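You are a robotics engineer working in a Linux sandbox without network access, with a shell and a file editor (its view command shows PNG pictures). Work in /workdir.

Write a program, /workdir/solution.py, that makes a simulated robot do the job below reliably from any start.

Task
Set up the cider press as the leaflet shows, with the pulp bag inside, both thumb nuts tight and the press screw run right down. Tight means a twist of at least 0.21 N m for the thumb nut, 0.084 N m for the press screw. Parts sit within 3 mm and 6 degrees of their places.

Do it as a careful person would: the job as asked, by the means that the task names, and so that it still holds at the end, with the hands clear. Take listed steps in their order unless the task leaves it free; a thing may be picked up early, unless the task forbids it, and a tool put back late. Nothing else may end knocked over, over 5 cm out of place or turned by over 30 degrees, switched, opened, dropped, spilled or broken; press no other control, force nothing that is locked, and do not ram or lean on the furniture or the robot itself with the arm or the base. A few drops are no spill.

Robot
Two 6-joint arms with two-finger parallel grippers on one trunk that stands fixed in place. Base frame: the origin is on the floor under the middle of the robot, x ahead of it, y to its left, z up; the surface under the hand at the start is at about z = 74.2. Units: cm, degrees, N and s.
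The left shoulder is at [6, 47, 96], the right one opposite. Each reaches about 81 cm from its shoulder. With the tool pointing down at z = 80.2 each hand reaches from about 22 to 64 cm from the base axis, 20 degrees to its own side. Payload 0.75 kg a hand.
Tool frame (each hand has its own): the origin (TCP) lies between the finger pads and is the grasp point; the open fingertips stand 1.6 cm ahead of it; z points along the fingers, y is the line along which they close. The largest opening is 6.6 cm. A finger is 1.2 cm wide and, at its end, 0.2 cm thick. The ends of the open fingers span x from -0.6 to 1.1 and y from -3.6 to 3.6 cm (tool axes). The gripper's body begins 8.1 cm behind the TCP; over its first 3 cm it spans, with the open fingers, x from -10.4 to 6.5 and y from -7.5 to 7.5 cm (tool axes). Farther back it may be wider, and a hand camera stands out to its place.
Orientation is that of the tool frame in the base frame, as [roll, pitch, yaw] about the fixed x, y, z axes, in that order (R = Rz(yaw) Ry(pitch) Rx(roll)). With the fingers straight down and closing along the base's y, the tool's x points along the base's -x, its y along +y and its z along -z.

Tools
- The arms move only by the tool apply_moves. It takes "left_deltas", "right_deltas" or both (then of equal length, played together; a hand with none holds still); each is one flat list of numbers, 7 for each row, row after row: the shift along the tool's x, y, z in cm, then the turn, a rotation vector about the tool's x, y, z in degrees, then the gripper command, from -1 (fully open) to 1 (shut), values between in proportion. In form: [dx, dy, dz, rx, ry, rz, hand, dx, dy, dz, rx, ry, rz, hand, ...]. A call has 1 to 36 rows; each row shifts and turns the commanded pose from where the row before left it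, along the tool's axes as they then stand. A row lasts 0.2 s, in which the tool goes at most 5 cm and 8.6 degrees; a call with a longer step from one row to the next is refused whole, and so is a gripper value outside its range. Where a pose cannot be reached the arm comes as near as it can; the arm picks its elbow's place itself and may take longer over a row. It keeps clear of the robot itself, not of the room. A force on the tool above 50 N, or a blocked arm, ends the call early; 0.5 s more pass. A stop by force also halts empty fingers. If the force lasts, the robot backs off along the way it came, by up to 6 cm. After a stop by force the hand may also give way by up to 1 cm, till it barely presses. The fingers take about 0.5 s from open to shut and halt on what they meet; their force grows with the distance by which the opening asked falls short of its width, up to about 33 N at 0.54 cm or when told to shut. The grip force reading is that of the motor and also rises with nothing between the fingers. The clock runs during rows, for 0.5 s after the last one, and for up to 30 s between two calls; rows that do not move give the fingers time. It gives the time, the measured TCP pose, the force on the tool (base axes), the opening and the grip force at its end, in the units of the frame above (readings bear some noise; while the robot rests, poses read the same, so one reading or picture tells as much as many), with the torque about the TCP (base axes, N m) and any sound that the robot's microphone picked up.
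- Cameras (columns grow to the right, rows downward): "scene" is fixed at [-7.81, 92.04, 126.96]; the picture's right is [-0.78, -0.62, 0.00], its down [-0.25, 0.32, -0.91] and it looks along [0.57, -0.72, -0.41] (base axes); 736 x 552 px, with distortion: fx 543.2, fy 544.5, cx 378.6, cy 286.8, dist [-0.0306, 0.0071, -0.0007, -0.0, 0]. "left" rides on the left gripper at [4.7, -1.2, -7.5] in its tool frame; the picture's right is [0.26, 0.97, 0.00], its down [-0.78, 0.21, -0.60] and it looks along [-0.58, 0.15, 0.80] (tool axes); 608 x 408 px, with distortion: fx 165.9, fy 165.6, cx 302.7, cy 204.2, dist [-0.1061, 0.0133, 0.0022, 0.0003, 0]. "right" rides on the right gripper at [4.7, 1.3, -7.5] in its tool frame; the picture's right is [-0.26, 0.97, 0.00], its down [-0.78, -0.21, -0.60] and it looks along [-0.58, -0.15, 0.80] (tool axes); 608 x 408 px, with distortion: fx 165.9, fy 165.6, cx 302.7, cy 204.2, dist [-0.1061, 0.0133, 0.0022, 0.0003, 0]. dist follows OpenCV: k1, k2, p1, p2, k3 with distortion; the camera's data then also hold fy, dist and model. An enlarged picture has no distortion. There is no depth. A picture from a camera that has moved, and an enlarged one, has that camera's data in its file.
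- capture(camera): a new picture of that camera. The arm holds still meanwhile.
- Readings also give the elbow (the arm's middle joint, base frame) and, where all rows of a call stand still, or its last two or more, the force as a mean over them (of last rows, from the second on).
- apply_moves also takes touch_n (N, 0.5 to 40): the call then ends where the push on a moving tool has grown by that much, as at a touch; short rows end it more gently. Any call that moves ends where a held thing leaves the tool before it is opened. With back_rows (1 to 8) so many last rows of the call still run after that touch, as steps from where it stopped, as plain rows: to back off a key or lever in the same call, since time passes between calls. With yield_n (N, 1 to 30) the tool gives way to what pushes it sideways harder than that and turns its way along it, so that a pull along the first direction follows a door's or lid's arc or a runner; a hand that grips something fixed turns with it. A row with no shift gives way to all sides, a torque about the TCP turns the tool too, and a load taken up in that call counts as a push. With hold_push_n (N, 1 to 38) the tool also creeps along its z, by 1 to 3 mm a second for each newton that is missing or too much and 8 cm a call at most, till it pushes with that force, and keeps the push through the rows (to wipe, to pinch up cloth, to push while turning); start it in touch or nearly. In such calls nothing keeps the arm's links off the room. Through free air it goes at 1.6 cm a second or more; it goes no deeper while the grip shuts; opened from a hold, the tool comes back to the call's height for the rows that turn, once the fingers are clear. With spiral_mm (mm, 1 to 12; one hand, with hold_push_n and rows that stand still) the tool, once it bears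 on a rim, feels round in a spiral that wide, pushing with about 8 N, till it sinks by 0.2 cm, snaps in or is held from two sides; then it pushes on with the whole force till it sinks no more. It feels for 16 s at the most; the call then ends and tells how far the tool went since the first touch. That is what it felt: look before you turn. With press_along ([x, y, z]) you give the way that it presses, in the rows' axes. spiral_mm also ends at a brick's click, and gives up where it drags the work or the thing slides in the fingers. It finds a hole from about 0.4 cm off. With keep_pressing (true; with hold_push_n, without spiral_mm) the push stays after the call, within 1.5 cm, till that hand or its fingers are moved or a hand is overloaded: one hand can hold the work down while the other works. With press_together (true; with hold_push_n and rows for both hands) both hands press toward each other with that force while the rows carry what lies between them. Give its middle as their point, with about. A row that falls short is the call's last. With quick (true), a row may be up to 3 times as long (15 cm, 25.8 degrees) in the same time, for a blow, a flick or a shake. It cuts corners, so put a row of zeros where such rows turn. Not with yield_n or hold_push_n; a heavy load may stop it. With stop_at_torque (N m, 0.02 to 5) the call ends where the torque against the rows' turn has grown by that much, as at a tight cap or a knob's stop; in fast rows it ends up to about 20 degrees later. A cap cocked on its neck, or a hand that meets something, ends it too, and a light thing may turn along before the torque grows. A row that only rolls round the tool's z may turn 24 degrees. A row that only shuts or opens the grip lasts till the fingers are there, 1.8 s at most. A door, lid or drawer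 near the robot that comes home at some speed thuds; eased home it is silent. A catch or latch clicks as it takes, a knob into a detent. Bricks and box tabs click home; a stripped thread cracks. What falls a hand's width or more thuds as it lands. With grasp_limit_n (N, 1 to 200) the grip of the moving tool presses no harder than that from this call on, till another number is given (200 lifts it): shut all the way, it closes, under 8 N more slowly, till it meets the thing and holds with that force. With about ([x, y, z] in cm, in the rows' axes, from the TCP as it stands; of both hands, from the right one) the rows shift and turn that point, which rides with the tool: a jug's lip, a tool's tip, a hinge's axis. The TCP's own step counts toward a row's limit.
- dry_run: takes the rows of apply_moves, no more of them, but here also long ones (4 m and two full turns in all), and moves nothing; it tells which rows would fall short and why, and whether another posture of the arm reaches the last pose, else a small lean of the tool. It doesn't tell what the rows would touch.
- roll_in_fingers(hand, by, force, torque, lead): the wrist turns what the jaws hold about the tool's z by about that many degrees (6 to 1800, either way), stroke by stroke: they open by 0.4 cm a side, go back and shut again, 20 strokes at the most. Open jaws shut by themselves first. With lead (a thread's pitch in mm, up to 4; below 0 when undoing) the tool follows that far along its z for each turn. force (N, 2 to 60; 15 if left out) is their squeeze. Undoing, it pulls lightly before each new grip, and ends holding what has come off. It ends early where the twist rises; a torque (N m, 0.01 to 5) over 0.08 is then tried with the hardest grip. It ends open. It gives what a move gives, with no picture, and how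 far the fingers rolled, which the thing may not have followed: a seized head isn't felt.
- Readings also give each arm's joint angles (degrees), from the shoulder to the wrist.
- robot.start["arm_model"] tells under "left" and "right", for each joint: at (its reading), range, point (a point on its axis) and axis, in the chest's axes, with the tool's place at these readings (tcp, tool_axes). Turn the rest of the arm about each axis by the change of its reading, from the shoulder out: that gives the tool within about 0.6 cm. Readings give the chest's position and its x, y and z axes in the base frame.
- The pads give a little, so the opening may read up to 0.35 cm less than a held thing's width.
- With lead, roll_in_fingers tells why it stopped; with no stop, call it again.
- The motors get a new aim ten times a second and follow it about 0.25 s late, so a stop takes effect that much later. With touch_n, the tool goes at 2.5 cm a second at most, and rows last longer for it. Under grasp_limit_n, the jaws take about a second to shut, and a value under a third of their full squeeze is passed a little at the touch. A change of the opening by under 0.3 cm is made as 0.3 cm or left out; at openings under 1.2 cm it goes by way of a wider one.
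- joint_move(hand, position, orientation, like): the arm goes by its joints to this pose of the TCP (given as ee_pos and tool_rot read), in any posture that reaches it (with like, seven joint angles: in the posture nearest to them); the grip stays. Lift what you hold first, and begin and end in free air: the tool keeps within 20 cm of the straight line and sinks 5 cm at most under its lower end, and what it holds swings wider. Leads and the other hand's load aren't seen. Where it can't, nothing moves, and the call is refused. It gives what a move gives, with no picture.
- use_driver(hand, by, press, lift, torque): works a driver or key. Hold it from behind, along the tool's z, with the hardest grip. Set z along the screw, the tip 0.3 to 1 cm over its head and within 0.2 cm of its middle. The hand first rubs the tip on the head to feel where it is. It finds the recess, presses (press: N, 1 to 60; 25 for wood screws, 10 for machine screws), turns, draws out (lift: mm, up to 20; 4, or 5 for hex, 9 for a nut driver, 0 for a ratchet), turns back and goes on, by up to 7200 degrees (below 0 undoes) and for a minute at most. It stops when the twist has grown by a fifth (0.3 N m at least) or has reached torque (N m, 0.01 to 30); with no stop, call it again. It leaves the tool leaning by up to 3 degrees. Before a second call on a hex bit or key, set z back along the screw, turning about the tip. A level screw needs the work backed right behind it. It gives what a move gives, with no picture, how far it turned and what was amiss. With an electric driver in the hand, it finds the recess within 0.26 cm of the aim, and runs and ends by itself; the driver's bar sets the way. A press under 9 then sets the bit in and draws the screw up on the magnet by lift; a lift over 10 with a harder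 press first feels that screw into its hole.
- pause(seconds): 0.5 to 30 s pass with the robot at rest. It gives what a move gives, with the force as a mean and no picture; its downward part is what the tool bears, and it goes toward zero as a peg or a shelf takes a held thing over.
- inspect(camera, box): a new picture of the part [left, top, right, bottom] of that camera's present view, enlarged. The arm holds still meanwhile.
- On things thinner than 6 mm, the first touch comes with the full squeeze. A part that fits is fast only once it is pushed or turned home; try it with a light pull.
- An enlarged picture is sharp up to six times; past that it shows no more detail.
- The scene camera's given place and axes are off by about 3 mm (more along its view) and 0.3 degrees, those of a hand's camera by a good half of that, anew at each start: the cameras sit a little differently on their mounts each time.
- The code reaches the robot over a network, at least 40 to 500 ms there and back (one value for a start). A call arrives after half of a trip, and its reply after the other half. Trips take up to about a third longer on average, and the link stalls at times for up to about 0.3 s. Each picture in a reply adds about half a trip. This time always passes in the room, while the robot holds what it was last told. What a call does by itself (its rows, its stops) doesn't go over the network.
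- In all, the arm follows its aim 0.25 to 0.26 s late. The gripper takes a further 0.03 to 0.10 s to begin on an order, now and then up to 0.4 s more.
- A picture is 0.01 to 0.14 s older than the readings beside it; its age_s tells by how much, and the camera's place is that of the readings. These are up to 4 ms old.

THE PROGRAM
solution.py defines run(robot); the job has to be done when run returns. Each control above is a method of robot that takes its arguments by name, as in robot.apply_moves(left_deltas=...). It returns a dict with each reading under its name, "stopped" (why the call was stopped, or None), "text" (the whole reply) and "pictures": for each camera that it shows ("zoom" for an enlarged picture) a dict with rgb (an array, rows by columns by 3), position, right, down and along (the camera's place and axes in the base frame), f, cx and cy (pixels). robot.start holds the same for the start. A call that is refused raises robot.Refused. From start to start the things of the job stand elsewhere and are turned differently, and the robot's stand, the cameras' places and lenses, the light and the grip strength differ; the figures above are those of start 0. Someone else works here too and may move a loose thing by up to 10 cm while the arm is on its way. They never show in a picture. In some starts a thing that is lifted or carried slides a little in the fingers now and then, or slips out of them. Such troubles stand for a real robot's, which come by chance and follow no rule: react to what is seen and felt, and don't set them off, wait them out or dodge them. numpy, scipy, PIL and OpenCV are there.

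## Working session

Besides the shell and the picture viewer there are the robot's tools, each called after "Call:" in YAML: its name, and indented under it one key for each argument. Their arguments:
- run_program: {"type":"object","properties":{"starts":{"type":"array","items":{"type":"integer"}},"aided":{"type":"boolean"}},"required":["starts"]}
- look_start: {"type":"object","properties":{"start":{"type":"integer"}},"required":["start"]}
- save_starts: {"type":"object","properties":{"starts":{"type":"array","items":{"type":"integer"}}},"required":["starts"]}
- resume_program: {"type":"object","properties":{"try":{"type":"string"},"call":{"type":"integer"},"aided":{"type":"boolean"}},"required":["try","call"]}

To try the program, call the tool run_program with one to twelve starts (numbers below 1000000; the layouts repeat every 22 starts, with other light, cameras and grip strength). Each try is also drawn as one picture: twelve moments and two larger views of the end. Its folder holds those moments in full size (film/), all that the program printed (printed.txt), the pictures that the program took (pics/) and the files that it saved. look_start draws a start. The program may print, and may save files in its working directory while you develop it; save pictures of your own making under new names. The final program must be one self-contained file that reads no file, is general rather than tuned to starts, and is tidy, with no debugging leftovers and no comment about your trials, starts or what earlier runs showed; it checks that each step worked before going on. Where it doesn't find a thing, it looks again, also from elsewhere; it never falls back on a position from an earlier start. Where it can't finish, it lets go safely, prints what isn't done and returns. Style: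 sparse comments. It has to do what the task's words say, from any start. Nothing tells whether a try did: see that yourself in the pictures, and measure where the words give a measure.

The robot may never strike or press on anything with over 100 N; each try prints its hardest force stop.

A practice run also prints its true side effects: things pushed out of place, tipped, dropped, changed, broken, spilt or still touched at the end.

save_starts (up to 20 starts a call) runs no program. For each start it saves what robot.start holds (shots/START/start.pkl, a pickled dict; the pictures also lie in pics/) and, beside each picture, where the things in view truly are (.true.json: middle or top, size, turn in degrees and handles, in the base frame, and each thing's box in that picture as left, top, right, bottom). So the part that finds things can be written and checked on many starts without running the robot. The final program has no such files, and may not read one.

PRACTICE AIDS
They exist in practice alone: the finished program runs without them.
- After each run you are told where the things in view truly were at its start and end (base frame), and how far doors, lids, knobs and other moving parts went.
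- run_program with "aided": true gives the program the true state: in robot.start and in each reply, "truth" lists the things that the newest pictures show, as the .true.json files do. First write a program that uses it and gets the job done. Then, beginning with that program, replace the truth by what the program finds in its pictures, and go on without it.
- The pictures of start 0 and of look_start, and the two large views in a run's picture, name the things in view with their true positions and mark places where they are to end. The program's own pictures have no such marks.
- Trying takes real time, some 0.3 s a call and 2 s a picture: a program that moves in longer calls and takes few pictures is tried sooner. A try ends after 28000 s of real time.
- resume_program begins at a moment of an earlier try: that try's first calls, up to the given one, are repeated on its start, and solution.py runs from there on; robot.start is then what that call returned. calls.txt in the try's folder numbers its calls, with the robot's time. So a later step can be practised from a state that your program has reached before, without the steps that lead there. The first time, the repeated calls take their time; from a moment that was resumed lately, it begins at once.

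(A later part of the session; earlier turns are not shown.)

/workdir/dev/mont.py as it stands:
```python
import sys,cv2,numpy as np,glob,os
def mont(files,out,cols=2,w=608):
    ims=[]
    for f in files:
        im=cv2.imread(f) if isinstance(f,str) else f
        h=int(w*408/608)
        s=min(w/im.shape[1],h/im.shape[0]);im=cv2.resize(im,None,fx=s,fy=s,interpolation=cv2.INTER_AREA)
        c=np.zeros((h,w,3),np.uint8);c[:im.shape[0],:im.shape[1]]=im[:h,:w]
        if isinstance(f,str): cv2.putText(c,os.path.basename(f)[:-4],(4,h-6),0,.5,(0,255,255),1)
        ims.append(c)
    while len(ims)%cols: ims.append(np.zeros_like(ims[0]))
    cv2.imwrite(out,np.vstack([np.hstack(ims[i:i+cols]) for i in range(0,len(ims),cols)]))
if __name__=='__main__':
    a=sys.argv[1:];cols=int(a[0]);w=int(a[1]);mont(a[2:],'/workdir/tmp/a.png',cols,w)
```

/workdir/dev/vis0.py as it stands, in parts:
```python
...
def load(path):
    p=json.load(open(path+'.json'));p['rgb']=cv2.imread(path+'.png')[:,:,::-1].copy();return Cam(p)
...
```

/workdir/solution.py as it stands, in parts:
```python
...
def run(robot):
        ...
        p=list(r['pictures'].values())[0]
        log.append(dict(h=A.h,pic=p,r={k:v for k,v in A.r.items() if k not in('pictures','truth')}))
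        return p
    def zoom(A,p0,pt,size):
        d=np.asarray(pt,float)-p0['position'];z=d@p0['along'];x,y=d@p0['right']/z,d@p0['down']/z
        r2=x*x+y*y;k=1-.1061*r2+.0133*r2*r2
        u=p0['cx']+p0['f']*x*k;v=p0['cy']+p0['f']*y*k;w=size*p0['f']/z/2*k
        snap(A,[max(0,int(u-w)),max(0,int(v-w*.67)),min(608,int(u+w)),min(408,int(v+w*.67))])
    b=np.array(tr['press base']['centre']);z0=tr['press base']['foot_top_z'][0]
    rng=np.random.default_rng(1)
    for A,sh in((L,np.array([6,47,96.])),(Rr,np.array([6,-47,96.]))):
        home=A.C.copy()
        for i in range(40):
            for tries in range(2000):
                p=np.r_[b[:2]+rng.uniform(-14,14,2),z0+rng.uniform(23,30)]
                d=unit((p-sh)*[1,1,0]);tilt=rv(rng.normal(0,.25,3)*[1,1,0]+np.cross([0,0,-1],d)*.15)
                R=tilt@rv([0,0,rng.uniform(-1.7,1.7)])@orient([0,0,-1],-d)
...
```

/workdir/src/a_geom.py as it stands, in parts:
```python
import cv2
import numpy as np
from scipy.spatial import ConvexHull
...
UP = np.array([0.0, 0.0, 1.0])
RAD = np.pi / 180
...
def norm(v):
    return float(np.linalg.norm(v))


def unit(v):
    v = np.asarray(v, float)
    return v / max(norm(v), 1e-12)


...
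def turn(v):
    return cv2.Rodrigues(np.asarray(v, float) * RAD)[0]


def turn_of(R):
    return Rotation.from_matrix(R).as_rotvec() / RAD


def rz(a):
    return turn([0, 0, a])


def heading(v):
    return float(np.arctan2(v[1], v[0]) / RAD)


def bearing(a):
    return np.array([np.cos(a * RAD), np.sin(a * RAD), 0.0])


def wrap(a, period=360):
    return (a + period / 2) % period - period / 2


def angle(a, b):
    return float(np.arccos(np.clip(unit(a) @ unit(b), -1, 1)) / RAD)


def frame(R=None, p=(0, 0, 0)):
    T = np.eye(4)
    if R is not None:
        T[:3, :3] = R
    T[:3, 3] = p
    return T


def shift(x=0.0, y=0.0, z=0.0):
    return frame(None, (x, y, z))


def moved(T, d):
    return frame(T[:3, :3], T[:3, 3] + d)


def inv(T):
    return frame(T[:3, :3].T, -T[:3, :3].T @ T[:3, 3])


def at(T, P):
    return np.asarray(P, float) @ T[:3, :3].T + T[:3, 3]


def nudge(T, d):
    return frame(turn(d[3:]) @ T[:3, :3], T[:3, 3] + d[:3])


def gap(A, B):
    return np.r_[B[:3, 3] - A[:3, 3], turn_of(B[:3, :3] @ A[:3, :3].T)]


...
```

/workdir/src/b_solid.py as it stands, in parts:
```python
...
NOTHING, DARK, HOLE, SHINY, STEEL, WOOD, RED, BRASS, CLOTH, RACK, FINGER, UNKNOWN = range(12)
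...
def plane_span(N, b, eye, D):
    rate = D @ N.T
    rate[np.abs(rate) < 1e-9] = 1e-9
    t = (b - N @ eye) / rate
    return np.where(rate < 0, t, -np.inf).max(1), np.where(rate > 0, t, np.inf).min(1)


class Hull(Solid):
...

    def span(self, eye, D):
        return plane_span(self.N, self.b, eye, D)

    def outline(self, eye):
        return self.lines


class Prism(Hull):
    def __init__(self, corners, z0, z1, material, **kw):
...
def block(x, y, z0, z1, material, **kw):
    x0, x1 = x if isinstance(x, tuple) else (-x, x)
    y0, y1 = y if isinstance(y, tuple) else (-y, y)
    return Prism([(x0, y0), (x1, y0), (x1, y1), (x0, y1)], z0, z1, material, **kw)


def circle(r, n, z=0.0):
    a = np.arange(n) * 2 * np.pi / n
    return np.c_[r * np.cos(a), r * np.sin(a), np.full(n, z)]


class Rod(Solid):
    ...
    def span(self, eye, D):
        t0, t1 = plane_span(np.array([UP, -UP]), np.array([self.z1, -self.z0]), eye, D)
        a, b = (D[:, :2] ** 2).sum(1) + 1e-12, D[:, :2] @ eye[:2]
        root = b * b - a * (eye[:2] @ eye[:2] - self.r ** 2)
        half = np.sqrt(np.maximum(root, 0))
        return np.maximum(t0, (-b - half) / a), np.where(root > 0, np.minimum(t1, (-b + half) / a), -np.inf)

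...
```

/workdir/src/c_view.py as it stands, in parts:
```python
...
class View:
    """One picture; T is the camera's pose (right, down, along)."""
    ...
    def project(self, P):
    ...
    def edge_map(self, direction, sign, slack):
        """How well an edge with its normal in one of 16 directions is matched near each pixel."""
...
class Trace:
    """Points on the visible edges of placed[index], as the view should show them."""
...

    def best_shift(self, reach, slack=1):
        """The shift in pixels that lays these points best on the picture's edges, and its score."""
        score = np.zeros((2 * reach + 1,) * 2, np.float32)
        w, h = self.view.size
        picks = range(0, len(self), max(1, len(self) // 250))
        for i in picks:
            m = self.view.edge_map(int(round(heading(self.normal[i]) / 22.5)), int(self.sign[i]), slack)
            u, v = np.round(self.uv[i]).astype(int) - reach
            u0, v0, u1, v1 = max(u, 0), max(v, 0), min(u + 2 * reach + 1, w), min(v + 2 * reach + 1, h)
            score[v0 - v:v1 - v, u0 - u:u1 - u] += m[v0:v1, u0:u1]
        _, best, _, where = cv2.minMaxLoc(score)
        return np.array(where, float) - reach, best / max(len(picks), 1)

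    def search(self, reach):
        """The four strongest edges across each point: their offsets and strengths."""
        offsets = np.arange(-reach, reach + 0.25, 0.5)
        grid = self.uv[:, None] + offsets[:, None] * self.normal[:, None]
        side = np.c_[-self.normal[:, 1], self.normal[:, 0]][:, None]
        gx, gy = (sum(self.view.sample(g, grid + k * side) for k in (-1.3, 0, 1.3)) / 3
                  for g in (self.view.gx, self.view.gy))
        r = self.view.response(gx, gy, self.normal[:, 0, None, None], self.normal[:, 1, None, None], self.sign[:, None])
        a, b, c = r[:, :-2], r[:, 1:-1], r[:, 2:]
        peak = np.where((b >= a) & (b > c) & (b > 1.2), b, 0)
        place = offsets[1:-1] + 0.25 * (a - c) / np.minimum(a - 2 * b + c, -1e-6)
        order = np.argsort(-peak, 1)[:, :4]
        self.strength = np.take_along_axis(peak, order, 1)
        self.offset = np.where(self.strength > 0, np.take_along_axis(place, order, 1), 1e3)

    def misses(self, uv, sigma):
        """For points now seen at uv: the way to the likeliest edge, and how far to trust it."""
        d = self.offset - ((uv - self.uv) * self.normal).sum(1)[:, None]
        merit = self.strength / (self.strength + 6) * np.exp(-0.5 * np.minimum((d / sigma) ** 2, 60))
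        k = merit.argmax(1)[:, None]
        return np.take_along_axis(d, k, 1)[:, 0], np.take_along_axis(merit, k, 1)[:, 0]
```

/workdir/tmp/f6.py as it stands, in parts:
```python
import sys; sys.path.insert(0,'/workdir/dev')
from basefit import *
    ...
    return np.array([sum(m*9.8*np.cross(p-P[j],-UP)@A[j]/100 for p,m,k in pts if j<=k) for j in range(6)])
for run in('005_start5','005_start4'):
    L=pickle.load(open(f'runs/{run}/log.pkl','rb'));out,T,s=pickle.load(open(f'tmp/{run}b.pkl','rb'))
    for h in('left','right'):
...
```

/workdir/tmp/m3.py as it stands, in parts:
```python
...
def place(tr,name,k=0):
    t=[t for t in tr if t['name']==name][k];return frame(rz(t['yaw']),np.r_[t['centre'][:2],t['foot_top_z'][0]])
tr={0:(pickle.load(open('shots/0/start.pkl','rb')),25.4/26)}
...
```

View /workdir/tmp/a.png

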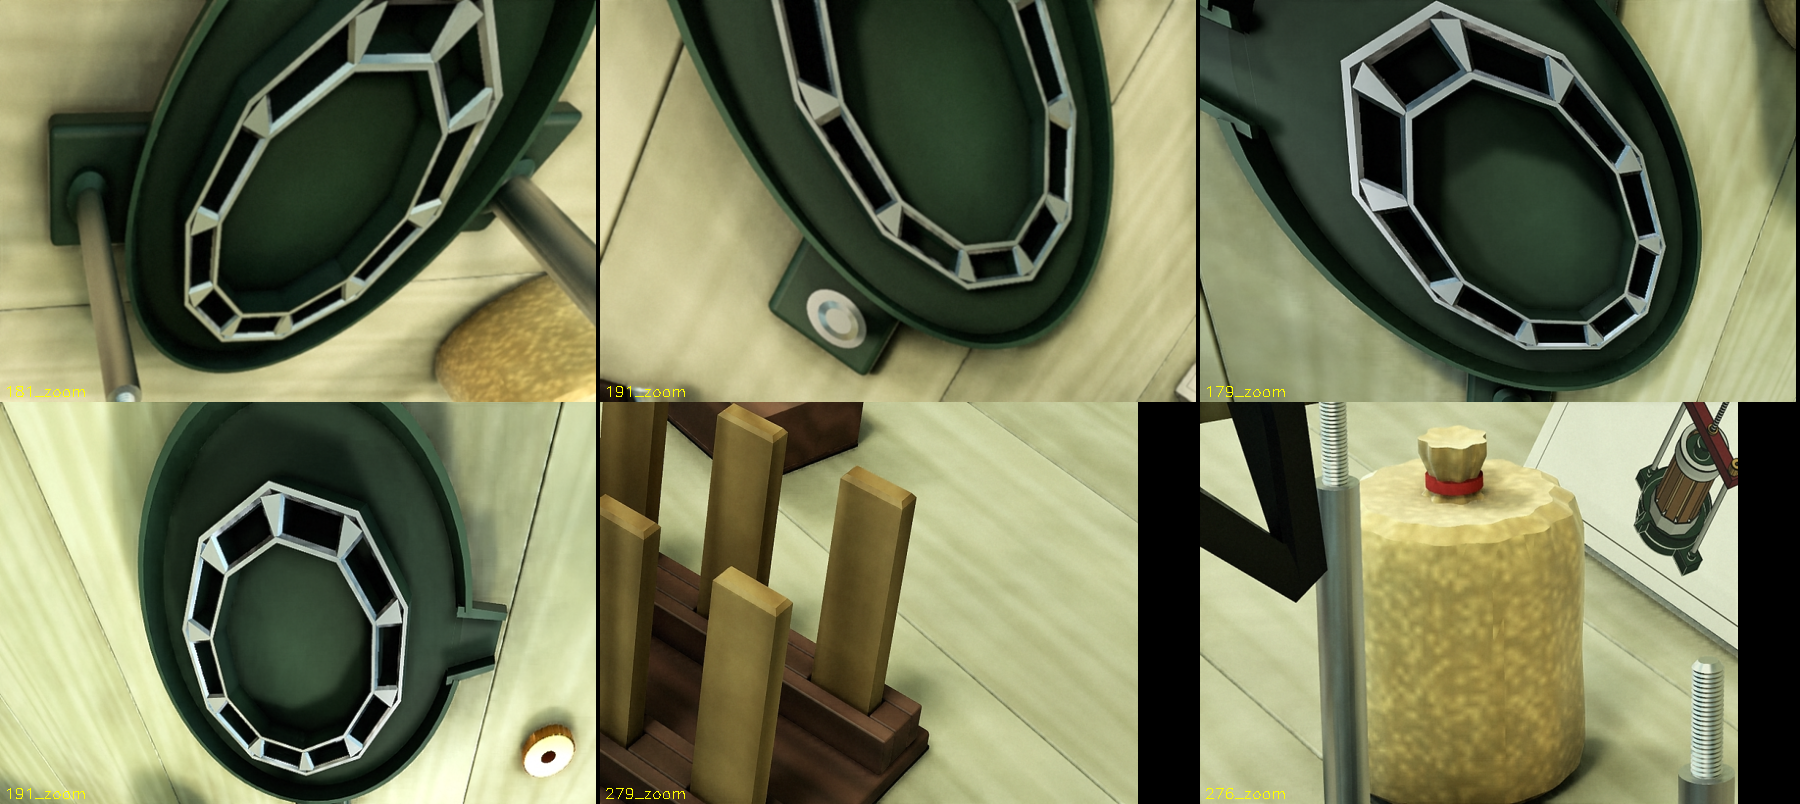

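```bash
cd /workdir; python3 - <<'E'
import re
s=open('src/b_solid.py').read()
s=s.replace('''    def span(self, eye, D):
        return plane_span(self.N, self.b, eye, D)
''','''    def span(self, eye, D):
        return plane_span(self.N, self.b, eye, D)

    def distance(self, P):
        return (at(self.back, P) @ self.N.T - self.b).max(1)
''')
s=s.replace('''    def outline(self, eye):
        lines = [np.r_[c, c[:1]] for c in (circle(self.r, 96, self.z0), circle(self.r, 96, self.z1))]
        d = norm(eye[:2])
        if d > self.r:
''','''    def distance(self, P):
        x, y, z = at(self.back, P).T
        return np.maximum(np.hypot(x, y) - self.r, np.maximum(z - self.z1, self.z0 - z))

    def outline(self, eye):
        lines = [np.r_[c, c[:1]] for c in (circle(self.r, 96, self.z1), circle(self.r, 96, self.z0))]
        d = norm(eye[:2])
        if self.z1 - self.z0 < 0.15:
            return lines[:1]
        if d > self.r:
''')
open('src/b_solid.py','w').write(s)

s=open('src/c_view.py').read()
a=s.index('    def best_shift');b=s.index('    def search')
s=s[:a]+'''    def best_shift(self, spread, slack):
        """The shift in pixels, likely under the covariance spread, that lays the points best on edges."""
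        reach = int(min(3.5 * np.sqrt(spread.diagonal().max()), 200)) + 2
        score = np.zeros((2 * reach + 1,) * 2, np.float32)
        w, h = self.view.size
        picks = range(0, len(self), max(1, len(self) // 200))
        for i in picks:
            m = self.view.edge_map(int(round(heading(self.normal[i]) / 22.5)), int(self.sign[i]), slack)
            u, v = np.round(self.uv[i]).astype(int) - reach
            u0, v0, u1, v1 = max(u, 0), max(v, 0), min(u + 2 * reach + 1, w), min(v + 2 * reach + 1, h)
            score[v0 - v:v1 - v, u0 - u:u1 - u] += m[v0:v1, u0:u1]
        shifts = np.mgrid[-reach:reach + 1, -reach:reach + 1][::-1].reshape(2, -1).T
        unlikely = (shifts @ np.linalg.inv(spread + np.eye(2)) * shifts).sum(1)
        return shifts[np.argmax(score.ravel() / len(picks) - 0.008 * unlikely)].astype(float)

'''+s[b:]
open('src/c_view.py','w').write(s)
E
cat > src/d_parts.py <<'E'


# ---------------------------------------------------------------- the kit, for a beam 26 cm long

POST, POST_TOP, STUD_TOP, RING_TOP, POCKET_FLOOR = 11.11, 16.0, 18.72, 4.76, 2.5
STAVE_LENGTH, HOOP_HEIGHT, BEAM_HEIGHT, NUT_HEIGHT = 11.55, 1.86, 1.5, 1.35
POCKETS = [frame(rz(108 + 36 * k), 5.327 * bearing(18 + 36 * k)) for k in range(10)]
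SLOTS = [shift(5.4 * (k // 2 - 2), 3.84 * (-1) ** k, 1.0) for k in range(10)]


def base_solids():
    def wall(z0, z1, material, mouths=(), **kw):
        inner = Prism(circle(4.704, 10)[:, :2], z0 - 1, z1 + 1, DARK, traced=False)
        return Prism(circle(6.515, 10)[:, :2], z0, z1, material, holes=[inner, *mouths], **kw)

    throat = RING_TOP - 0.22
    funnel = [(a * (1.293 + e), b * (0.517 + e), throat + e) for a in (-1, 1) for b in (-1, 1) for e in (-0.01, 0.24)]
    top = wall(throat, RING_TOP, SHINY, [Hull(funnel, SHINY, T=T, traced=False) for T in POCKETS])
    top.lines = top.lines[:10] + Prism(circle(4.704, 10)[:, :2], 0, RING_TOP, DARK).lines[:10]
    top.lines += [at(T, line) for T in POCKETS for line in block(1.293, 0.517, 0, throat, HOLE).lines[:4]]
    solids = [top, wall(2, throat, DARK, traced=False),
              Rod(9.293, 3.87, 3.97, DARK, holes=[Rod(9.04, 0, 9, DARK, traced=False)]),
              Rod(9.1, 1.9, 3.87, DARK, holes=[Rod(8.9, 2.3, 9, DARK, traced=False)], traced=False),
              Rod(8.0, 0, 2, DARK, traced=False), block(13.0, 2.257, 0, 1.66, DARK),
              block(1.3, (-11.0, -9.0), 2.1, 3.8, UNKNOWN, traced=False)]
    for T in (shift(POST), shift(-POST)):
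        solids += [Rod(0.677, 2.4, POST_TOP, STEEL, T=T), Rod(0.389, POST_TOP, STUD_TOP, STEEL, T=T),
                   Rod(1.1, 1.66, 2.4, DARK, T=T, traced=False)]
    return solids


def stave_solids():
    return [block(1.26, 0.48, 0, STAVE_LENGTH, WOOD, creases=True)]


def rack_solids():
    return [block(13.5, 5.5, 0, 1.0, RACK)] + [block(13.0, 1.1, 1.0, 2.9, RACK, T=shift(y=y)) for y in (-3.84, 3.84)]


def hoop_solids():
    flange = HOOP_HEIGHT - 0.23
    return [Rod(6.45, flange, HOOP_HEIGHT, STEEL, holes=[Rod(4.85, flange - 0.001, HOOP_HEIGHT + 0.001, STEEL)]),
            Rod(6.45, 0, flange, STEEL, holes=[Rod(6.2, -1, 9, HOLE, traced=False)])]


def bag_solids():
    return [Rod(4.3, 0, 9.7, CLOTH), Rod(0.95, 9.9, 10.4, RED), Rod(1.0, 10.4, 11.87, CLOTH)]


def plate_solids():
    return [Rod(4.575, 0, 0.77, DARK, creases=True), Rod(2.14, 0.77, 2.7, DARK, creases=True)]


def beam_solids():
    holes = [Rod(0.455, -0.001, BEAM_HEIGHT + 0.001, HOLE, T=shift(x)) for x in (-POST, POST)]
    bore = [Rod(0.72, BEAM_HEIGHT, 1.64, HOLE), Rod(0.92, 1.64, 1.841, BRASS, traced=False)]
    return [block(13.0, 1.459, 0, BEAM_HEIGHT, RED, holes=holes, creases=True),
            Rod(1.33, BEAM_HEIGHT, 1.84, BRASS, holes=bore)]


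def nut_solids():
    return [Rod(1.45, 0, NUT_HEIGHT, BRASS, holes=[Rod(0.43, -0.001, NUT_HEIGHT + 0.001, HOLE)], creases=True)]


def screw_solids():
    return [Rod(0.65, 0, 8.0, STEEL), Rod(1.3, 8.0, 10.0, RED, creases=True),
            Rod(0.3, -4.3, 4.3, STEEL, T=frame(turn([0, 90, 0]), 9.0 * UP))]


def hand_solids(opening, side):
    finger = np.array([(-0.6, -0.1, 1.7), (1.0, -0.1, 1.7), (-0.6, 0.35, 1.7), (1.0, 0.35, 1.7), (3, 0, -4.6),
                       (3, 2.1, -4.6), (3, 0, -5.6), (3, 2.4, -5.6), (-3, 0.2, -5.5), (-3, 2.6, -5.5),
                       (2.1, 0.3, -8), (2.1, 2.8, -8), (-2, 0.3, -8), (-2, 2.8, -8)]) + [0, opening / 2, 0]
    fingers = [Hull(finger * [1, s, 1], UNKNOWN, traced=False) for s in (1, -1)]
    return fingers + [block(3, 7.5, -11, -7.95, UNKNOWN, traced=False)]


def housing_solids():
    far = [(-10.4, -9.6), (-11.6, -12.5), (-7.7, -14.5), (-6.35, -11.4), (-2, -12), (-2, -15)]
    near = [(6.5, -8.5), (5.5, -6.9), (3, -8.5), (3, -11)]
    return [Hull([(x, y, z) for x, z in corners for y in (-2.6, 2.6)], UNKNOWN, traced=False)
            for corners in (far, near)] + [block(3, 4, -22, -11, UNKNOWN, traced=False)]


def cloud(solids, spacing=1.0):
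    """Points spread through the solids, their corners among them."""
    points = []
    for solid in solids:
        P = at(solid.T, solid.points)
        i, j = np.triu_indices(len(P), 1)
        points += [P] + [P[i] + (P[j] - P[i]) * t for t in np.arange(1, 12) / 12]
    P = np.concatenate(points)
    return P[np.unique(np.round(P / spacing), axis=0, return_index=True)[1]]
E
cat > src/e_belief.py <<'E'


# ---------------------------------------------------------------- what is known

def twists(R, p):
    """Twists about the origin for shifts along the columns of R and turns about them through p."""
    return np.block([[R, np.cross(p, R.T).T * RAD], [np.zeros((3, 3)), R]])


class Belief:
    """A Kalman filter over the arms' errors, the table's height, the kit's scale and the parts' poses."""

    def __init__(self, table):
        self.x, self.P = np.array([table, 1.0]), np.diag([0.8, 0.04]) ** 2
        self.parts, self.arms = [], []

    table = property(lambda self: self.x[0])
    scale = property(lambda self: self.x[1])

    def grow(self, sigma):
        slot = slice(len(self.x), len(self.x) + len(sigma))
        self.x, self.P = np.pad(self.x, (0, len(sigma))), np.pad(self.P, (0, len(sigma)))
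        self.fade(slot, 0, sigma)
        return slot

    def fade(self, slot, keep, sigma):
        self.x[slot] *= keep
        self.P[slot] *= keep
        self.P[:, slot] *= keep
        self.P[slot, slot] += np.diag(np.square(sigma)) * (1 - keep ** 2)

    def placed(self, arm):
        others = [other for other in self.arms if other is not arm]
        return ([(part.solids, part.pose(), self.scale) for part in self.parts if part.known]
                + [(hand_solids(arm.opening, arm.side), arm.pose(), 1)]
                + [(hand_solids(other.opening, other.side) + HOUSING, other.pose(), 1) for other in others])

    def trace(self, arm, view, parts):
        view.T = arm.camera()
        placed, known = self.placed(arm), [part for part in self.parts if part.known]
        traces = {part: Trace(view, placed, known.index(part)) for part in parts}
        return {part: trace for part, trace in traces.items() if len(trace) >= 8}

    def slopes(self, arm, part, trace):
        """The trace's pixels, their slopes in a shift, a turn and the scale, and those seven's in the state."""
        T = part.pose()
        P = at(T, trace.p * self.scale)
        uv, J = trace.view.slopes(P)
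        middle = P.mean(0)
        spin = np.cross((P - middle)[:, None], J) * RAD
        growth = J @ (P - T[:3, 3])[:, :, None] / self.scale
        G = twists(np.eye(3), -middle) @ (part.twist() - arm.camera_twist())
        return uv, np.concatenate([J, spin, growth], 2), np.r_[G, np.eye(1, len(self.x), 1)]

    def solve(self, prior, terms):
        G = np.concatenate([G for G, _, _ in terms])
        H = block_diag(*[H for _, H, _ in terms])
        b = np.concatenate([b for _, _, b in terms])
        gain = self.P @ G.T @ np.linalg.inv(np.eye(len(G)) + H @ G @ self.P @ G.T)
        self.x = prior + gain @ (b + H @ G @ (self.x - prior))
        return self.P - gain @ H @ G @ self.P

    def align(self, arm, view, traces, prior):
        """Shifts each part bodily onto its edges; gives the pixels that its points may still be off."""
        terms, left = [], 1.0
        for part, trace in traces.items():
            _, J, G = self.slopes(arm, part, trace)
            C, mean = G @ self.P @ G.T, J.mean(0)
            rest = np.sqrt(np.einsum("nij,jk,nik->", J - mean, C, J - mean) / len(J) / 2)
            found = trace.best_shift(mean @ C @ mean.T, int(np.clip(0.7 * rest, 1, 6)))
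            terms.append((G, mean.T @ mean, mean.T @ found))
            left = max(left, rest)
        self.solve(prior, terms)
        return min(left, 8)

    def term(self, arm, part, trace, sigma):
        uv, J, G = self.slopes(arm, part, trace)
        miss, merit = trace.misses(uv, sigma)
        A = np.einsum("ni,nij->nj", trace.normal, J)
        _, line, count = np.unique(trace.line, return_inverse=True, return_counts=True)
        noise = 0.3 ** 2 + (0.012 * trace.view.f[0] / trace.far) ** 2
        weight = merit / noise / (1 + count[line] / 4)
        H, b = A.T @ (A * weight[:, None]), A.T @ (miss * weight)
        sight = unit(at(part.pose(), trace.p.mean(0)) - trace.view.T[:3, 3])
        floor = block_diag(0.015 ** 2 * np.eye(3) + 0.08 ** 2 * np.outer(sight, sight), 0.15 ** 2 * np.eye(3), 0.002 ** 2)
        limit = np.linalg.inv(np.eye(7) + H @ floor)
        return G, limit @ H, limit @ b

    def observe(self, arm, view, parts, needed=0.4):
        """Fits the parts to the picture; gives for each the share of its edges that were found."""
        prior, shares = self.x.copy(), dict.fromkeys(parts, 0.0)
        traces = self.trace(arm, view, parts)
        if not traces:
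            return shares
        fine = 0.7 + 0.025 * view.f[0] / min(trace.far.mean() for trace in traces.values())
        rough = max(self.align(arm, view, traces, prior), 1.5 * fine)
        for sigmas in ([rough] * 2 + [np.sqrt(rough * fine)] * 3, [1.3 * fine] * 2 + [fine] * 2):
            traces = self.trace(arm, view, parts)
            for trace in traces.values():
                trace.search(int(2.5 * sigmas[0]) + 2)
            for sigma in sigmas if traces else ():
                view.T = arm.camera()
                P = self.solve(prior, [self.term(arm, part, trace, sigma) for part, trace in traces.items()])
        view.T = arm.camera()
        for part, trace in traces.items():
            shares[part] = float(np.mean(trace.misses(view.project(at(part.pose(), trace.p * self.scale)), fine)[1] > 0.2))
        found = [part for part in traces if shares[part] >= needed]
        if found and len(found) == len(traces):
            self.P = (P + P.T) / 2
            return shares
        self.x = prior
        return {**shares, **self.observe(arm, view, found, needed)}


class Part:
    """A thing whose pose is held against its parent: a hand, another part or, for None, the table."""

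    def __init__(self, belief, name, solids):
        self.belief, self.name, self.solids = belief, name, solids
        self.points = cloud(solids)
        self.slot = belief.grow(np.zeros(6))
        self.parent, self.start, self.known = None, np.eye(4), False
        belief.parts.append(self)

    def put(self, parent, T, sigma):
        self.parent, self.start, self.known = parent, T, True
        self.belief.fade(self.slot, 0, sigma)

    def doubt(self, sigma):
        self.belief.P[self.slot, self.slot] += np.diag(np.square(sigma))

    def local(self):
        return nudge(self.start, self.belief.x[self.slot])

    def ground(self):
        return shift(z=self.belief.table) if self.parent is None else self.parent.pose()

    def pose(self):
        return self.ground() @ self.local()

    def twist(self):
        if self.parent is None:
            J = np.zeros((6, len(self.belief.x)))
            J[2, 0] = 1
        else:
            J = self.parent.twist()
        J[:, self.slot] = twists(self.ground()[:3, :3], self.pose()[:3, 3])
        return J

    def point(self, x=0.0, y=0.0, z=0.0):
        return at(self.pose(), np.array([x, y, z]) * self.belief.scale)

    def body(self, T=None):
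        return at(self.pose() if T is None else T, self.points * self.belief.scale)

    def distance(self, P, T=None):
        local = at(inv(self.pose() if T is None else T), P) / self.belief.scale
        return min(solid.distance(local).min() for solid in self.solids) * self.belief.scale
E
cat >> src/d_parts.py <<'E'


HOUSING = housing_solids()
E
sed -i 's/^import numpy as np$/import numpy as np\nfrom scipy.linalg import block_diag/' src/a_geom.py
cat > src/f_arm.py <<'E'


# ---------------------------------------------------------------- arms

class Arm:
    """Joints, as read: waist, shoulder, elbow, forearm, wrist, roll. Poses are true ones, as far as known."""

    OFFSETS = [1.0, 0.7, 0.8, 2.5, 2.5, 5.0]
    FLEX = [0.05, 0.08, 0.12, 0.15, 0.2, 0.2]
    MOUNT = [0.17] * 3 + [0.2] * 3
    SAG = np.array([0, -0.45, 0.05, 0, 0, 0])

    def __init__(self, robot, belief, side):
        self.robot, self.belief, self.side = robot, belief, side
        model = robot.start["arm_model"][side]
        mirror = np.sign(model["axis"][0][2])
        self.signs = np.array([mirror, 1, 1, mirror, 1, mirror])
        self.limits = np.delete(model["range"], 2, 0)
        shoulder, elbow, wrist = (np.array(model["point"][k]) for k in (1, 3, 5))
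        self.shoulder = shoulder + robot.start["chest position"]
        self.links = norm(elbow - shoulder), norm(wrist - elbow), norm(model["tcp"] - wrist)
        self.bend = model["at"][3] - angle(elbow - shoulder, wrist - elbow)
        self.offsets, self.flex, self.mount = (belief.grow(s) for s in (self.OFFSETS, self.FLEX, self.MOUNT))
        self.play = np.array([0.22, 0.85, 0.4, 0.2, 0.2, 0.3])
        self.read(robot.start)
        self.command, self.way, self.grip = self.q + self.SAG, np.zeros(6), -1.0
        self.wide = View(robot.start["pictures"][side])
        self.lens = inv(self.fk(self.q)) @ self.wide.T
        belief.arms.append(self)

    def chain(self, q):
        upper = rz(q[0]) @ turn([0, q[1] + self.bend, 0])
        fore = upper @ turn([0, q[2] - self.bend, 0]) @ rz(q[3])
        R = fore @ turn([0, q[4], 0]) @ rz(q[5])
        elbow = self.shoulder + self.links[0] * upper[:, 2]
        wrist = elbow + self.links[1] * fore[:, 2]
        return (frame(R, wrist + self.links[2] * R[:, 2]), np.array([self.shoulder] * 2 + [elbow] + [wrist] * 3),
                np.array([UP, upper[:, 1], upper[:, 1], fore[:, 2], fore[:, 1], R[:, 2]]))

    def fk(self, q):
        return self.chain(q)[0]

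    def ik(self, T, near):
        a, b, c = self.links
        w = T[:3, 3] - c * T[:3, 2] - self.shoulder
        fold = np.arccos(np.clip((w @ w - a * a - b * b) / (2 * a * b), -1, 1))
        lean = angle(w, UP) - np.arctan2(b * np.sin(fold), a + b * np.cos(fold)) / RAD
        R = (rz(heading(w)) @ turn([0, lean + fold / RAD, 0])).T @ T[:3, :3]
        q = np.array([heading(w), lean - self.bend, fold / RAD + self.bend,
                      heading(R[:, 2]), angle(R[:, 2], UP), heading([-R[2, 0], R[2, 1]])])
        if abs(wrap(q[3] - near[3])) + abs(q[4] - near[4]) > abs(wrap(q[3] + 180 - near[3])) + abs(q[4] + near[4]):
            q[3:] = wrap(q[3] + 180), -q[4], wrap(q[5] + 180)
        return q

    def error(self):
        return self.belief.x[self.offsets] + self.belief.x[self.flex]

    def joints_for(self, T, near=(0, 0, 90, 0, 80, 0)):
        q = self.ik(T, near) - self.error()
        q[3:] = wrap(q[3:])
        return q

    def room(self, q):
        """Degrees to spare before a joint's end, the straight elbow or the straight wrist."""
        return min((q - self.limits[:, 0]).min(), (self.limits[:, 1] - q).min(), q[2] - self.bend - 16, abs(q[4]) - 10)

    def pose(self, q=None):
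        return self.fk((self.q if q is None else q) + self.error())

    def twist(self):
        _, points, hinges = self.chain(self.q + self.error())
        J = np.zeros((6, len(self.belief.x)))
        J[:, self.offsets] = J[:, self.flex] = np.c_[np.cross(points, hinges) * RAD, hinges].T
        return J

    def camera(self):
        return self.pose() @ nudge(self.lens, self.belief.x[self.mount])

    def camera_twist(self):
        J = self.twist()
        J[:, self.mount] = twists(self.pose()[:3, :3], self.camera()[:3, 3])
        return J

    def read(self, reply):
        side = self.side
        R = Rotation.from_euler("xyz", reply[side + "_tool_rot"], degrees=True).as_matrix()
        self.q = self.ik(frame(R, reply[side + "_ee_pos"]), np.delete(reply[side + "_joint angles"], 2) * self.signs)
        self.opening, self.force = reply[side + "_opening"], np.array(reply[side + "_wrist_force"])

    def call(self, control, **arguments):
        before = self.q
        reply = getattr(self.robot, control)(**arguments)
        for arm in self.belief.arms:
            arm.read(reply)
        self.belief.fade(self.flex, 0.99 * np.exp(-norm(self.q - before) / 60), self.FLEX)
        return reply

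    def picture(self, points=None, margin=0.0):
        """A picture, enlarged around the points if there are any."""
        if points is None:
            shot = self.robot.capture(camera=self.side)["pictures"][self.side]
        else:
            self.wide.T = self.camera()
            uv, size = self.wide.project(points), self.wide.size
            low, high = np.clip(uv.min(0) - margin, 0, size), np.clip(uv.max(0) + margin, 0, size)
            half = size / 2 * np.clip(((high - low) / size).max(), 0.17, 1)
            middle = np.clip((low + high) / 2, half, size - half)
            box = [int(v) for v in np.r_[middle - half, middle + half]]
            shot = self.robot.inspect(camera=self.side, box=box)["pictures"]["zoom"]
        view = View(shot)
        self.q = self.ik(view.T @ inv(self.lens), self.q)
        view.T = self.camera()
        return view

    def rows(self, command):
        A, B = self.fk(self.command), self.fk(command)
        step = inv(A) @ B
        n = int(max(norm(step[:3, 3]) / 4.8, norm(turn_of(step[:3, :3])) / 8.3)) + 1
        if n > 1:
            return [v for c in np.linspace(self.command, command, n + 1)[1:] for v in self.rows(c)]
        self.command = command
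        return [float(v) for v in (*step[:3, 3], *turn_of(step[:3, :3]), self.grip)]

    def follow(self, path, free=True, **options):
        """Runs through joint angles, each command leading by the joint's friction."""
        rows, held, first = [], self.q.copy(), self.way.copy()
        for q in path:
            moves = np.abs(q - held) > 0.03
            way = np.where(moves, np.sign(q - held), self.way)
            turns = way != self.way
            if (self.play * turns).max() > 0.3 and norm(q - held) < 2:
                rows += self.rows(np.where(turns, held + self.SAG + 0.8 * way * self.play, self.command))
            self.way, held = way, np.where(moves, q, held)
            rows += self.rows(np.where(moves, q + self.SAG + way * self.play, self.command))
        start, reply = self.q, None
        for k in range(0, len(rows), 7 * 36):
            reply = self.call("apply_moves", **{self.side + "_deltas": rows[k:k + 7 * 36]}, **options)
            if reply["stopped"]:
                self.lose_command()
                return reply["stopped"]
        if free:
            slid = (self.q - start) * self.way > 0.15
            reversed_ = slid & (first * self.way < 0) & (np.abs(self.q - start) < 8)
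            over = np.clip((self.q - held) * self.way, -0.3, 0.3)
            self.play = np.clip(self.play - 0.15 * over * reversed_, 0.05, 2.0)
            lead = np.clip(self.command - self.q - self.SAG, -self.play, self.play)
            self.command = self.q + self.SAG + np.where(slid, self.way * self.play, lead)
        return None

    def lose_command(self):
        self.command, self.way = self.q + self.SAG, np.zeros(6)

    @staticmethod
    def eased(length):
        """Shares of a way that takes this many rows at full speed, with a soft start and end."""
        n = int(np.ceil(length + min(2.5 * np.sqrt(length), 2.5)))
        speed = np.minimum(np.minimum(np.arange(1, n + 1) / 2, np.arange(n, 0, -1) / 3.5), 1)
        return np.cumsum(speed) / speed.sum()

    def line(self, T, speed=3.0, start=None):
        q = self.q if start is None else start
        A = self.pose(q)
        d = gap(A, T)
        path = []
        for t in self.eased(max(norm(d[:3]) / speed, norm(d[3:]) / speed / 2, 1e-3)):
            q = self.joints_for(nudge(A, t * d), q)
            path.append(q)
        return path

    def arc(self, q, start=None):
        start = self.q if start is None else start
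        poses = [self.fk(start + t * (q - start)) for t in np.linspace(0, 1, 6)]
        steps = np.array([gap(A, B) for A, B in zip(poses, poses[1:])])
        length = 5 * max(np.linalg.norm(steps[:, :3], axis=1).max() / 4, np.linalg.norm(steps[:, 3:], axis=1).max() / 7.5)
        return [start + t * (q - start) for t in self.eased(max(length, 1e-3))]
E
cat > dev/dbg.py <<'E'
import sys,json,pickle,glob,os,time
sys.path.insert(0,'/workdir/dev')
from mont import mont
import numpy as np, cv2
np.set_printoptions(precision=2,suppress=True,linewidth=200)
def source(upto='zz'):
    return ''.join(open(f).read() for f in sorted(glob.glob('/workdir/src/*.py')) if os.path.basename(f)[0]<=upto)
def loadpic(path):
    p=json.load(open(path+'.json'));p['rgb']=cv2.imread(path+'.png')[:,:,::-1].copy();return p
def overlay(view,traces,k=2,gamma=.75,good=None):
    im=cv2.resize(view.rgb[:,:,::-1],None,fx=k,fy=k,interpolation=cv2.INTER_CUBIC)
    im=(255*(im/255.)**gamma).astype(np.uint8)
    for tr in traces:
        if not len(tr):continue
        fine=.7+.025*view.f[0]/tr.far.mean()
        tr.search(int(2.5*fine)+2);d,w=tr.misses(tr.uv,fine)
        for uv,n,ww in zip(tr.uv,tr.normal,w):
            t=np.array([-n[1],n[0]]);a,b=((uv+s*t+.5)*k-.5 for s in(-.6,.6))
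            cv2.line(im,tuple(np.round(a*16).astype(int)),tuple(np.round(b*16).astype(int)),(255,0,255) if ww>.2 else (255,200,0),1,cv2.LINE_AA,4)
    return im
E
cat > tmp/e1.py <<'E'
import sys; sys.path.insert(0,'/workdir/dev')
from dbg import *
exec(source('f'))
for run in ('005_start4','005_start5'):
    L=pickle.load(open(f'runs/{run}/log.pkl','rb'))
    class R: start=L['start']
    B=Belief(74.2);arms={h:Arm(R,B,h) for h in('left','right')}
    t=[t for t in L['start']['truth'] if t['name']=='press base'][0]
    base=Part(B,'base',base_solids())
    Tt=frame(rz(t['yaw']),np.r_[t['centre'][:2],0])@shift(0,.72*t['size'][0]/26)
    base.put(None,Tt,[.5,.5,.01,.05,.05,2])
    print(run,arms['left'].links,arms['left'].bend,arms['left'].q,L['start']['left_joint angles'])
    for i,e in enumerate(L['log']):
        a=arms[e['h']];q0=a.q;a.read(e['r']);v=View(e['pic']);a.q=a.ik(v.T@inv(a.lens),a.q)
        B.fade(a.flex,.99*np.exp(-norm(a.q-q0)/60),a.FLEX)
        if norm(a.pose()[:2,3]-Tt[:2,3])>21: continue
        pre=inv(a.pose())@base.pose();t0=time.time()
        s=B.observe(a,v,[base])[base];post=inv(a.pose())@base.pose()
        if i<8 or 72<=i<80 or i%8==0 or s<.5: print(i,e['h'][0],'z' if v.f[0]>200 else ' ','%.2f'%s,gap(pre@shift(z=5),post@shift(z=5)),a.error(),'%.2f %.4f'%(B.table,B.scale),'%.2fs'%(time.time()-t0))
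    print(gap(moved(Tt,t['foot_top_z'][0]*UP),base.pose()),t['size'][0]/26,[B.x[a.mount] for a in arms.values()],[np.sqrt(B.P.diagonal()[a.mount]) for a in arms.values()])
E
python3 tmp/e1.py
```

```text
005_start4 (30.584680805919817, 30.00674924079581, 19.973209556803837) 11.215676918481435 [-55.61  33.43  58.19  -0.04  89.38 -55.31] [55.6, 33.4, 0.0, 58.2, 0.0, 89.4, 55.3]
0 l   0.55 [ 0.39  1.04 -0.39 -2.04 -0.39  2.72] [ 0.38  0.24  0.12 -1.63 -1.48 -1.74] 74.67 1.0339 0.50s
1 l z 0.52 [ 0.03  0.09 -0.06 -0.14 -0.38  0.81] [ 0.61  0.33  0.21 -2.08 -1.42 -2.17] 74.68 1.0325 0.39s
2 l   0.67 [ 1.18  1.32  0.39 -1.33  2.73  1.73] [-0.13 -0.35 -0.41 -1.73 -1.59 -5.94] 75.63 1.0332 0.31s
3 l z 0.66 [-0.03 -0.07  0.11  0.15 -0.26  0.46] [-0.1  -0.47 -0.67 -1.76 -1.01 -6.25] 75.75 1.0372 0.30s
4 l   0.76 [ 0.13 -0.3   0.28  0.42  0.14  0.8 ] [-0.16 -0.39 -0.77 -1.49 -1.43 -7.01] 75.49 1.0490 0.37s
5 l z 0.75 [-0.13  0.1   0.12 -0.19 -0.22  0.28] [-0.15 -0.28 -0.75 -1.49 -1.27 -7.25] 75.24 1.0580 0.34s
6 l   0.76 [-0.16 -0.09 -0.23  0.13  0.05  1.22] [-0.18 -0.19 -1.2  -1.39 -0.82 -7.84] 75.58 1.0524 0.41s
7 l z 0.73 [-0.03 -0.08 -0.27  0.21 -0.    0.42] [-0.07  0.12 -1.25 -1.47 -0.92 -7.96] 75.55 1.0468 0.39s
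8 l   0.81 [-0.18 -0.1   0.04  0.19 -0.27  0.57] [-0.14  0.17 -1.24 -1.62 -0.71 -7.97] 75.43 1.0506 0.38s
16 l   0.90 [-0.01 -0.07 -0.05  0.13 -0.07  0.23] [ 0.05  0.61 -1.34 -1.79 -1.12 -7.1 ] 75.19 1.0534 0.37s
24 l   0.90 [ 0.09 -0.03 -0.02  0.06  0.21  0.38] [ 0.07  0.48 -0.6  -2.08 -2.18 -7.06] 74.82 1.0536 0.36s
32 l   0.90 [-0.06 -0.02 -0.01  0.04 -0.11  0.23] [ 0.08  0.4  -0.52 -1.96 -1.94 -7.09] 74.85 1.0514 0.37s
40 l   0.91 [ 0.03 -0.1   0.01  0.1   0.01  0.2 ] [ 0.07  0.39 -0.59 -1.88 -1.95 -7.03] 74.89 1.0517 0.39s
48 l   0.87 [ 0.14  0.08  0.01 -0.1   0.23  0.16] [ 0.06  0.33 -0.32 -1.91 -2.27 -7.02] 74.75 1.0530 0.40s
61 l z 0.00 [0. 0. 0. 0. 0. 0.] [ 0.03  0.36 -0.26 -2.01 -2.04 -6.67] 74.66 1.0545 0.01s
69 l z 0.00 [0. 0. 0. 0. 0. 0.] [ 0.06  0.38 -0.32 -1.93 -2.29 -6.93] 74.69 1.0536 0.01s
71 l z 0.00 [0. 0. 0. 0. 0. 0.] [ 0.04  0.35 -0.33 -1.96 -2.16 -6.95] 74.66 1.0539 0.01s
72 r   0.88 [-1.9  -0.27 -0.48  0.83 -2.29  0.17] [-0.17  0.39  0.17 -2.08  0.77  0.19] 74.66 1.0539 0.40s
73 r z 0.95 [-0.02  0.03  0.02 -0.02 -0.07 -0.04] [-0.13  0.39  0.14 -2.16  0.78  0.3 ] 74.65 1.0539 0.32s
74 r   0.97 [-0.04 -0.11 -0.04  0.06 -0.01 -0.02] [-0.1   0.3   0.39 -2.16  0.68  0.36] 74.66 1.0538 0.33s
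75 r z 0.97 [ 0.01  0.06 -0.01 -0.04  0.02  0.03] [-0.09  0.3   0.36 -2.17  0.66  0.37] 74.66 1.0538 0.30s
76 r   0.93 [-0.08 -0.24  0.06  0.41 -0.14  0.1 ] [-0.01  0.13  0.47 -2.17  0.32  0.35] 74.66 1.0538 0.34s
77 r z 0.94 [-0.04  0.01  0.01  0.04 -0.02 -0.1 ] [-0.    0.13  0.47 -2.15  0.27  0.41] 74.68 1.0537 0.33s
78 r   0.88 [ 0.1  -0.01 -0.05 -0.03  0.18 -0.05] [ 0.05  0.14  0.55 -2.4   0.31  0.68] 74.67 1.0539 0.39s
79 r z 0.94 [-0.05  0.06 -0.02 -0.08 -0.13 -0.06] [ 0.    0.15  0.54 -2.23  0.37  0.62] 74.68 1.0539 0.37s
80 r   0.91 [-0.08 -0.01 -0.03 -0.02 -0.1  -0.03] [ 0.01  0.24  0.46 -2.18  0.46  0.57] 74.69 1.0537 0.32s
88 r   0.95 [ 0.05  0.02  0.04 -0.04  0.04 -0.02] [-0.    0.11  0.51 -2.14  0.46  0.45] 74.68 1.0541 0.37s
96 r   0.96 [-0.03 -0.02 -0.02  0.01 -0.01 -0.  ] [-0.02  0.17  0.42 -2.18  0.42  0.46] 74.68 1.0547 0.37s
104 r   0.91 [-0.07 -0.03 -0.02  0.03 -0.05 -0.1 ] [-0.01  0.16  0.41 -2.22  0.48  0.56] 74.69 1.0543 0.40s
112 r   0.93 [-0.1  -0.08 -0.03  0.08 -0.13 -0.07] [ 0.04  0.13  0.43 -2.13  0.56  0.57] 74.67 1.0543 0.31s
120 r   0.93 [-0.07 -0.02 -0.01  0.03 -0.07 -0.06] [ 0.03  0.13  0.39 -2.2   0.53  0.59] 74.68 1.0542 0.34s
[ 0.13 -0.65 -0.12  0.05 -0.02 -0.21] 1.0615384615384615 [array([ 0.01,  0.01, -0.41, -0.17, -0.06, -0.  ]), array([ 0.09, -0.01,  0.08, -0.2 , -0.08,  0.  ])] [array([0.02, 0.03, 0.05, 0.05, 0.04, 0.2 ]), array([0.02, 0.03, 0.05, 0.05, 0.04, 0.2 ])]
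005_start5 (30.583966387635204, 30.00372310230849, 19.972796499238658) 11.23946966978022 [-53.19  22.35  73.69  -0.06  84.88 -52.98] [53.2, 22.4, 0.0, 73.6, 0.1, 85.0, 52.9]
0 l   0.85 [-1.36  0.29  0.34  0.45 -3.75 -3.34] [ 0.54  0.15 -0.09 -2.4   1.77  1.84] 73.99 0.9861 0.42s
1 l z 0.90 [-0.57 -0.22  1.23 -0.48  0.13 -0.32] [ 1.81 -0.1   0.02 -2.75  3.56  6.28] 73.10 1.0248 0.36s
2 l   0.90 [-0.2   0.67  0.11 -1.22  0.64 -0.22] [ 1.29 -0.37  0.21 -2.59  2.49  4.67] 73.25 1.0184 0.37s
3 l z 0.93 [-0.02  0.07  0.01 -0.11 -0.04  0.  ] [ 1.29 -0.38  0.28 -2.68  2.38  4.64] 73.20 1.0186 0.35s
4 l   0.86 [ 0.25 -0.47 -0.17  0.24  0.38 -0.22] [ 1.47 -0.   -0.01 -2.47  2.26  5.31] 73.22 1.0200 0.39s
5 l z 0.89 [-0.03  0.07  0.06 -0.09 -0.01  0.03] [ 1.44  0.05 -0.05 -2.57  2.25  5.31] 73.16 1.0228 0.39s
6 l   0.80 [-0.29  0.09  0.08 -0.08 -0.23  0.02] [ 1.34  0.21 -0.21 -2.86  2.27  5.25] 73.02 1.0259 0.38s
7 l z 0.88 [-0.02  0.11  0.02 -0.07  0.12 -0.07] [ 1.25  0.28 -0.36 -2.73  2.24  5.18] 72.97 1.0270 0.34s
8 l   0.95 [ 0.37 -0.18  0.01  0.15  0.4   0.13] [ 1.28  0.26 -0.68 -2.62  2.23  5.03] 73.00 1.0266 0.30s
16 l   0.89 [ 0.05 -0.02  0.02  0.02  0.1  -0.06] [ 1.25  0.36 -0.64 -2.54  2.22  5.13] 72.92 1.0280 0.40s
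24 l   0.93 [ 0.06 -0.05  0.01  0.08  0.1   0.03] [ 1.21  0.28 -0.65 -2.6   2.17  4.95] 73.05 1.0254 0.39s
32 l   0.91 [-0.02  0.03 -0.05 -0.03  0.04  0.14] [ 1.19  0.13 -0.52 -2.58  2.31  4.83] 73.23 1.0229 0.40s
40 l   0.92 [-0.09  0.07 -0.   -0.06 -0.07  0.02] [ 1.15 -0.15 -0.27 -2.51  2.41  4.91] 73.38 1.0207 0.40s
48 l   0.95 [ 0.07  0.06  0.03 -0.07  0.09  0.02] [ 1.15 -0.05 -0.41 -2.43  2.27  4.96] 73.38 1.0199 0.35s
61 l z 0.00 [0. 0. 0. 0. 0. 0.] [ 1.17 -0.06 -0.29 -2.34  2.37  5.06] 73.38 1.0190 0.01s
69 l z 0.00 [0. 0. 0. 0. 0. 0.] [ 1.14 -0.06 -0.35 -2.49  2.16  5.09] 73.39 1.0183 0.01s
71 l z 0.00 [0. 0. 0. 0. 0. 0.] [ 1.12 -0.04 -0.39 -2.42  2.31  5.09] 73.41 1.0179 0.01s
72 r   0.92 [-0.92  0.5   0.23 -0.14 -2.43  1.75] [-0.12  0.03 -0.07 -0.05  2.44 -1.55] 73.40 1.0180 0.43s
73 r z 0.89 [-0.04  0.02 -0.03  0.09 -0.09  0.01] [-0.2   0.06 -0.07  0.09  2.5  -1.69] 73.40 1.0179 0.39s
74 r   0.93 [-0.06  0.03  0.05 -0.12  0.02 -0.01] [-0.29  0.04 -0.02  0.11  2.38 -1.86] 73.40 1.0177 0.38s
75 r z 0.95 [-0.02  0.03 -0.01 -0.03 -0.01  0.02] [-0.29 -0.01  0.05  0.07  2.33 -1.84] 73.40 1.0178 0.37s
76 r   0.87 [ 0.18 -0.02 -0.04 -0.07  0.22 -0.02] [-0.23  0.08 -0.13 -0.16  2.4  -1.67] 73.43 1.0179 0.38s
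77 r z 0.94 [-0.05  0.03 -0.05 -0.06 -0.01  0.07] [-0.22  0.12 -0.1  -0.2   2.42 -1.68] 73.42 1.0180 0.41s
78 r   0.94 [ 0.11 -0.04  0.09  0.02  0.1   0.08] [-0.24  0.08 -0.26 -0.06  2.53 -1.79] 73.42 1.0179 0.36s
79 r z 0.95 [-0.06  0.04 -0.04 -0.04 -0.06 -0.03] [-0.22  0.09 -0.18 -0.13  2.47 -1.74] 73.42 1.0180 0.40s
80 r   0.88 [ 0.05 -0.05 -0.02  0.04  0.06  0.01] [-0.18  0.07 -0.13 -0.08  2.42 -1.7 ] 73.44 1.0178 0.39s
88 r   0.92 [ 0.14  0.04  0.03 -0.05  0.17  0.04] [-0.17  0.09 -0.22 -0.15  2.32 -1.7 ] 73.41 1.0179 0.37s
96 r   0.91 [ 0.09 -0.07 -0.03  0.07  0.11  0.06] [-0.13  0.11 -0.1  -0.06  2.4  -1.73] 73.43 1.0177 0.38s
104 r   0.93 [ 0.02 -0.07 -0.02  0.09  0.05  0.03] [-0.12  0.13 -0.15 -0.24  2.28 -1.59] 73.43 1.0178 0.37s
112 r   0.89 [ 0.01 -0.03  0.02  0.02  0.03  0.04] [-0.09  0.11 -0.16 -0.21  2.33 -1.59] 73.43 1.0176 0.36s
120 r   0.83 [ 0.14 -0.06  0.05  0.01  0.15  0.14] [-0.13  0.13 -0.28 -0.19  2.3  -1.65] 73.43 1.0176 0.39s
[-0.51 -0.06 -0.07  0.07 -0.05  0.37] 1.0230769230769232 [array([-0.02,  0.17, -0.13, -0.05,  0.01, -0.02]), array([-0.03,  0.12, -0.01, -0.09, -0.12, -0.02])] [array([0.02, 0.03, 0.05, 0.05, 0.04, 0.2 ]), array([0.02, 0.03, 0.05, 0.05, 0.04, 0.2 ])]
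```

```bash
cd /workdir; python3 dev/mont.py 3 608 shots/{0,2,7}/pics/000_left.png shots/{0,2,7}/pics/000_right.png shots/{2,8,10}/pics/000_scene.png
```

```text
(no output)
```

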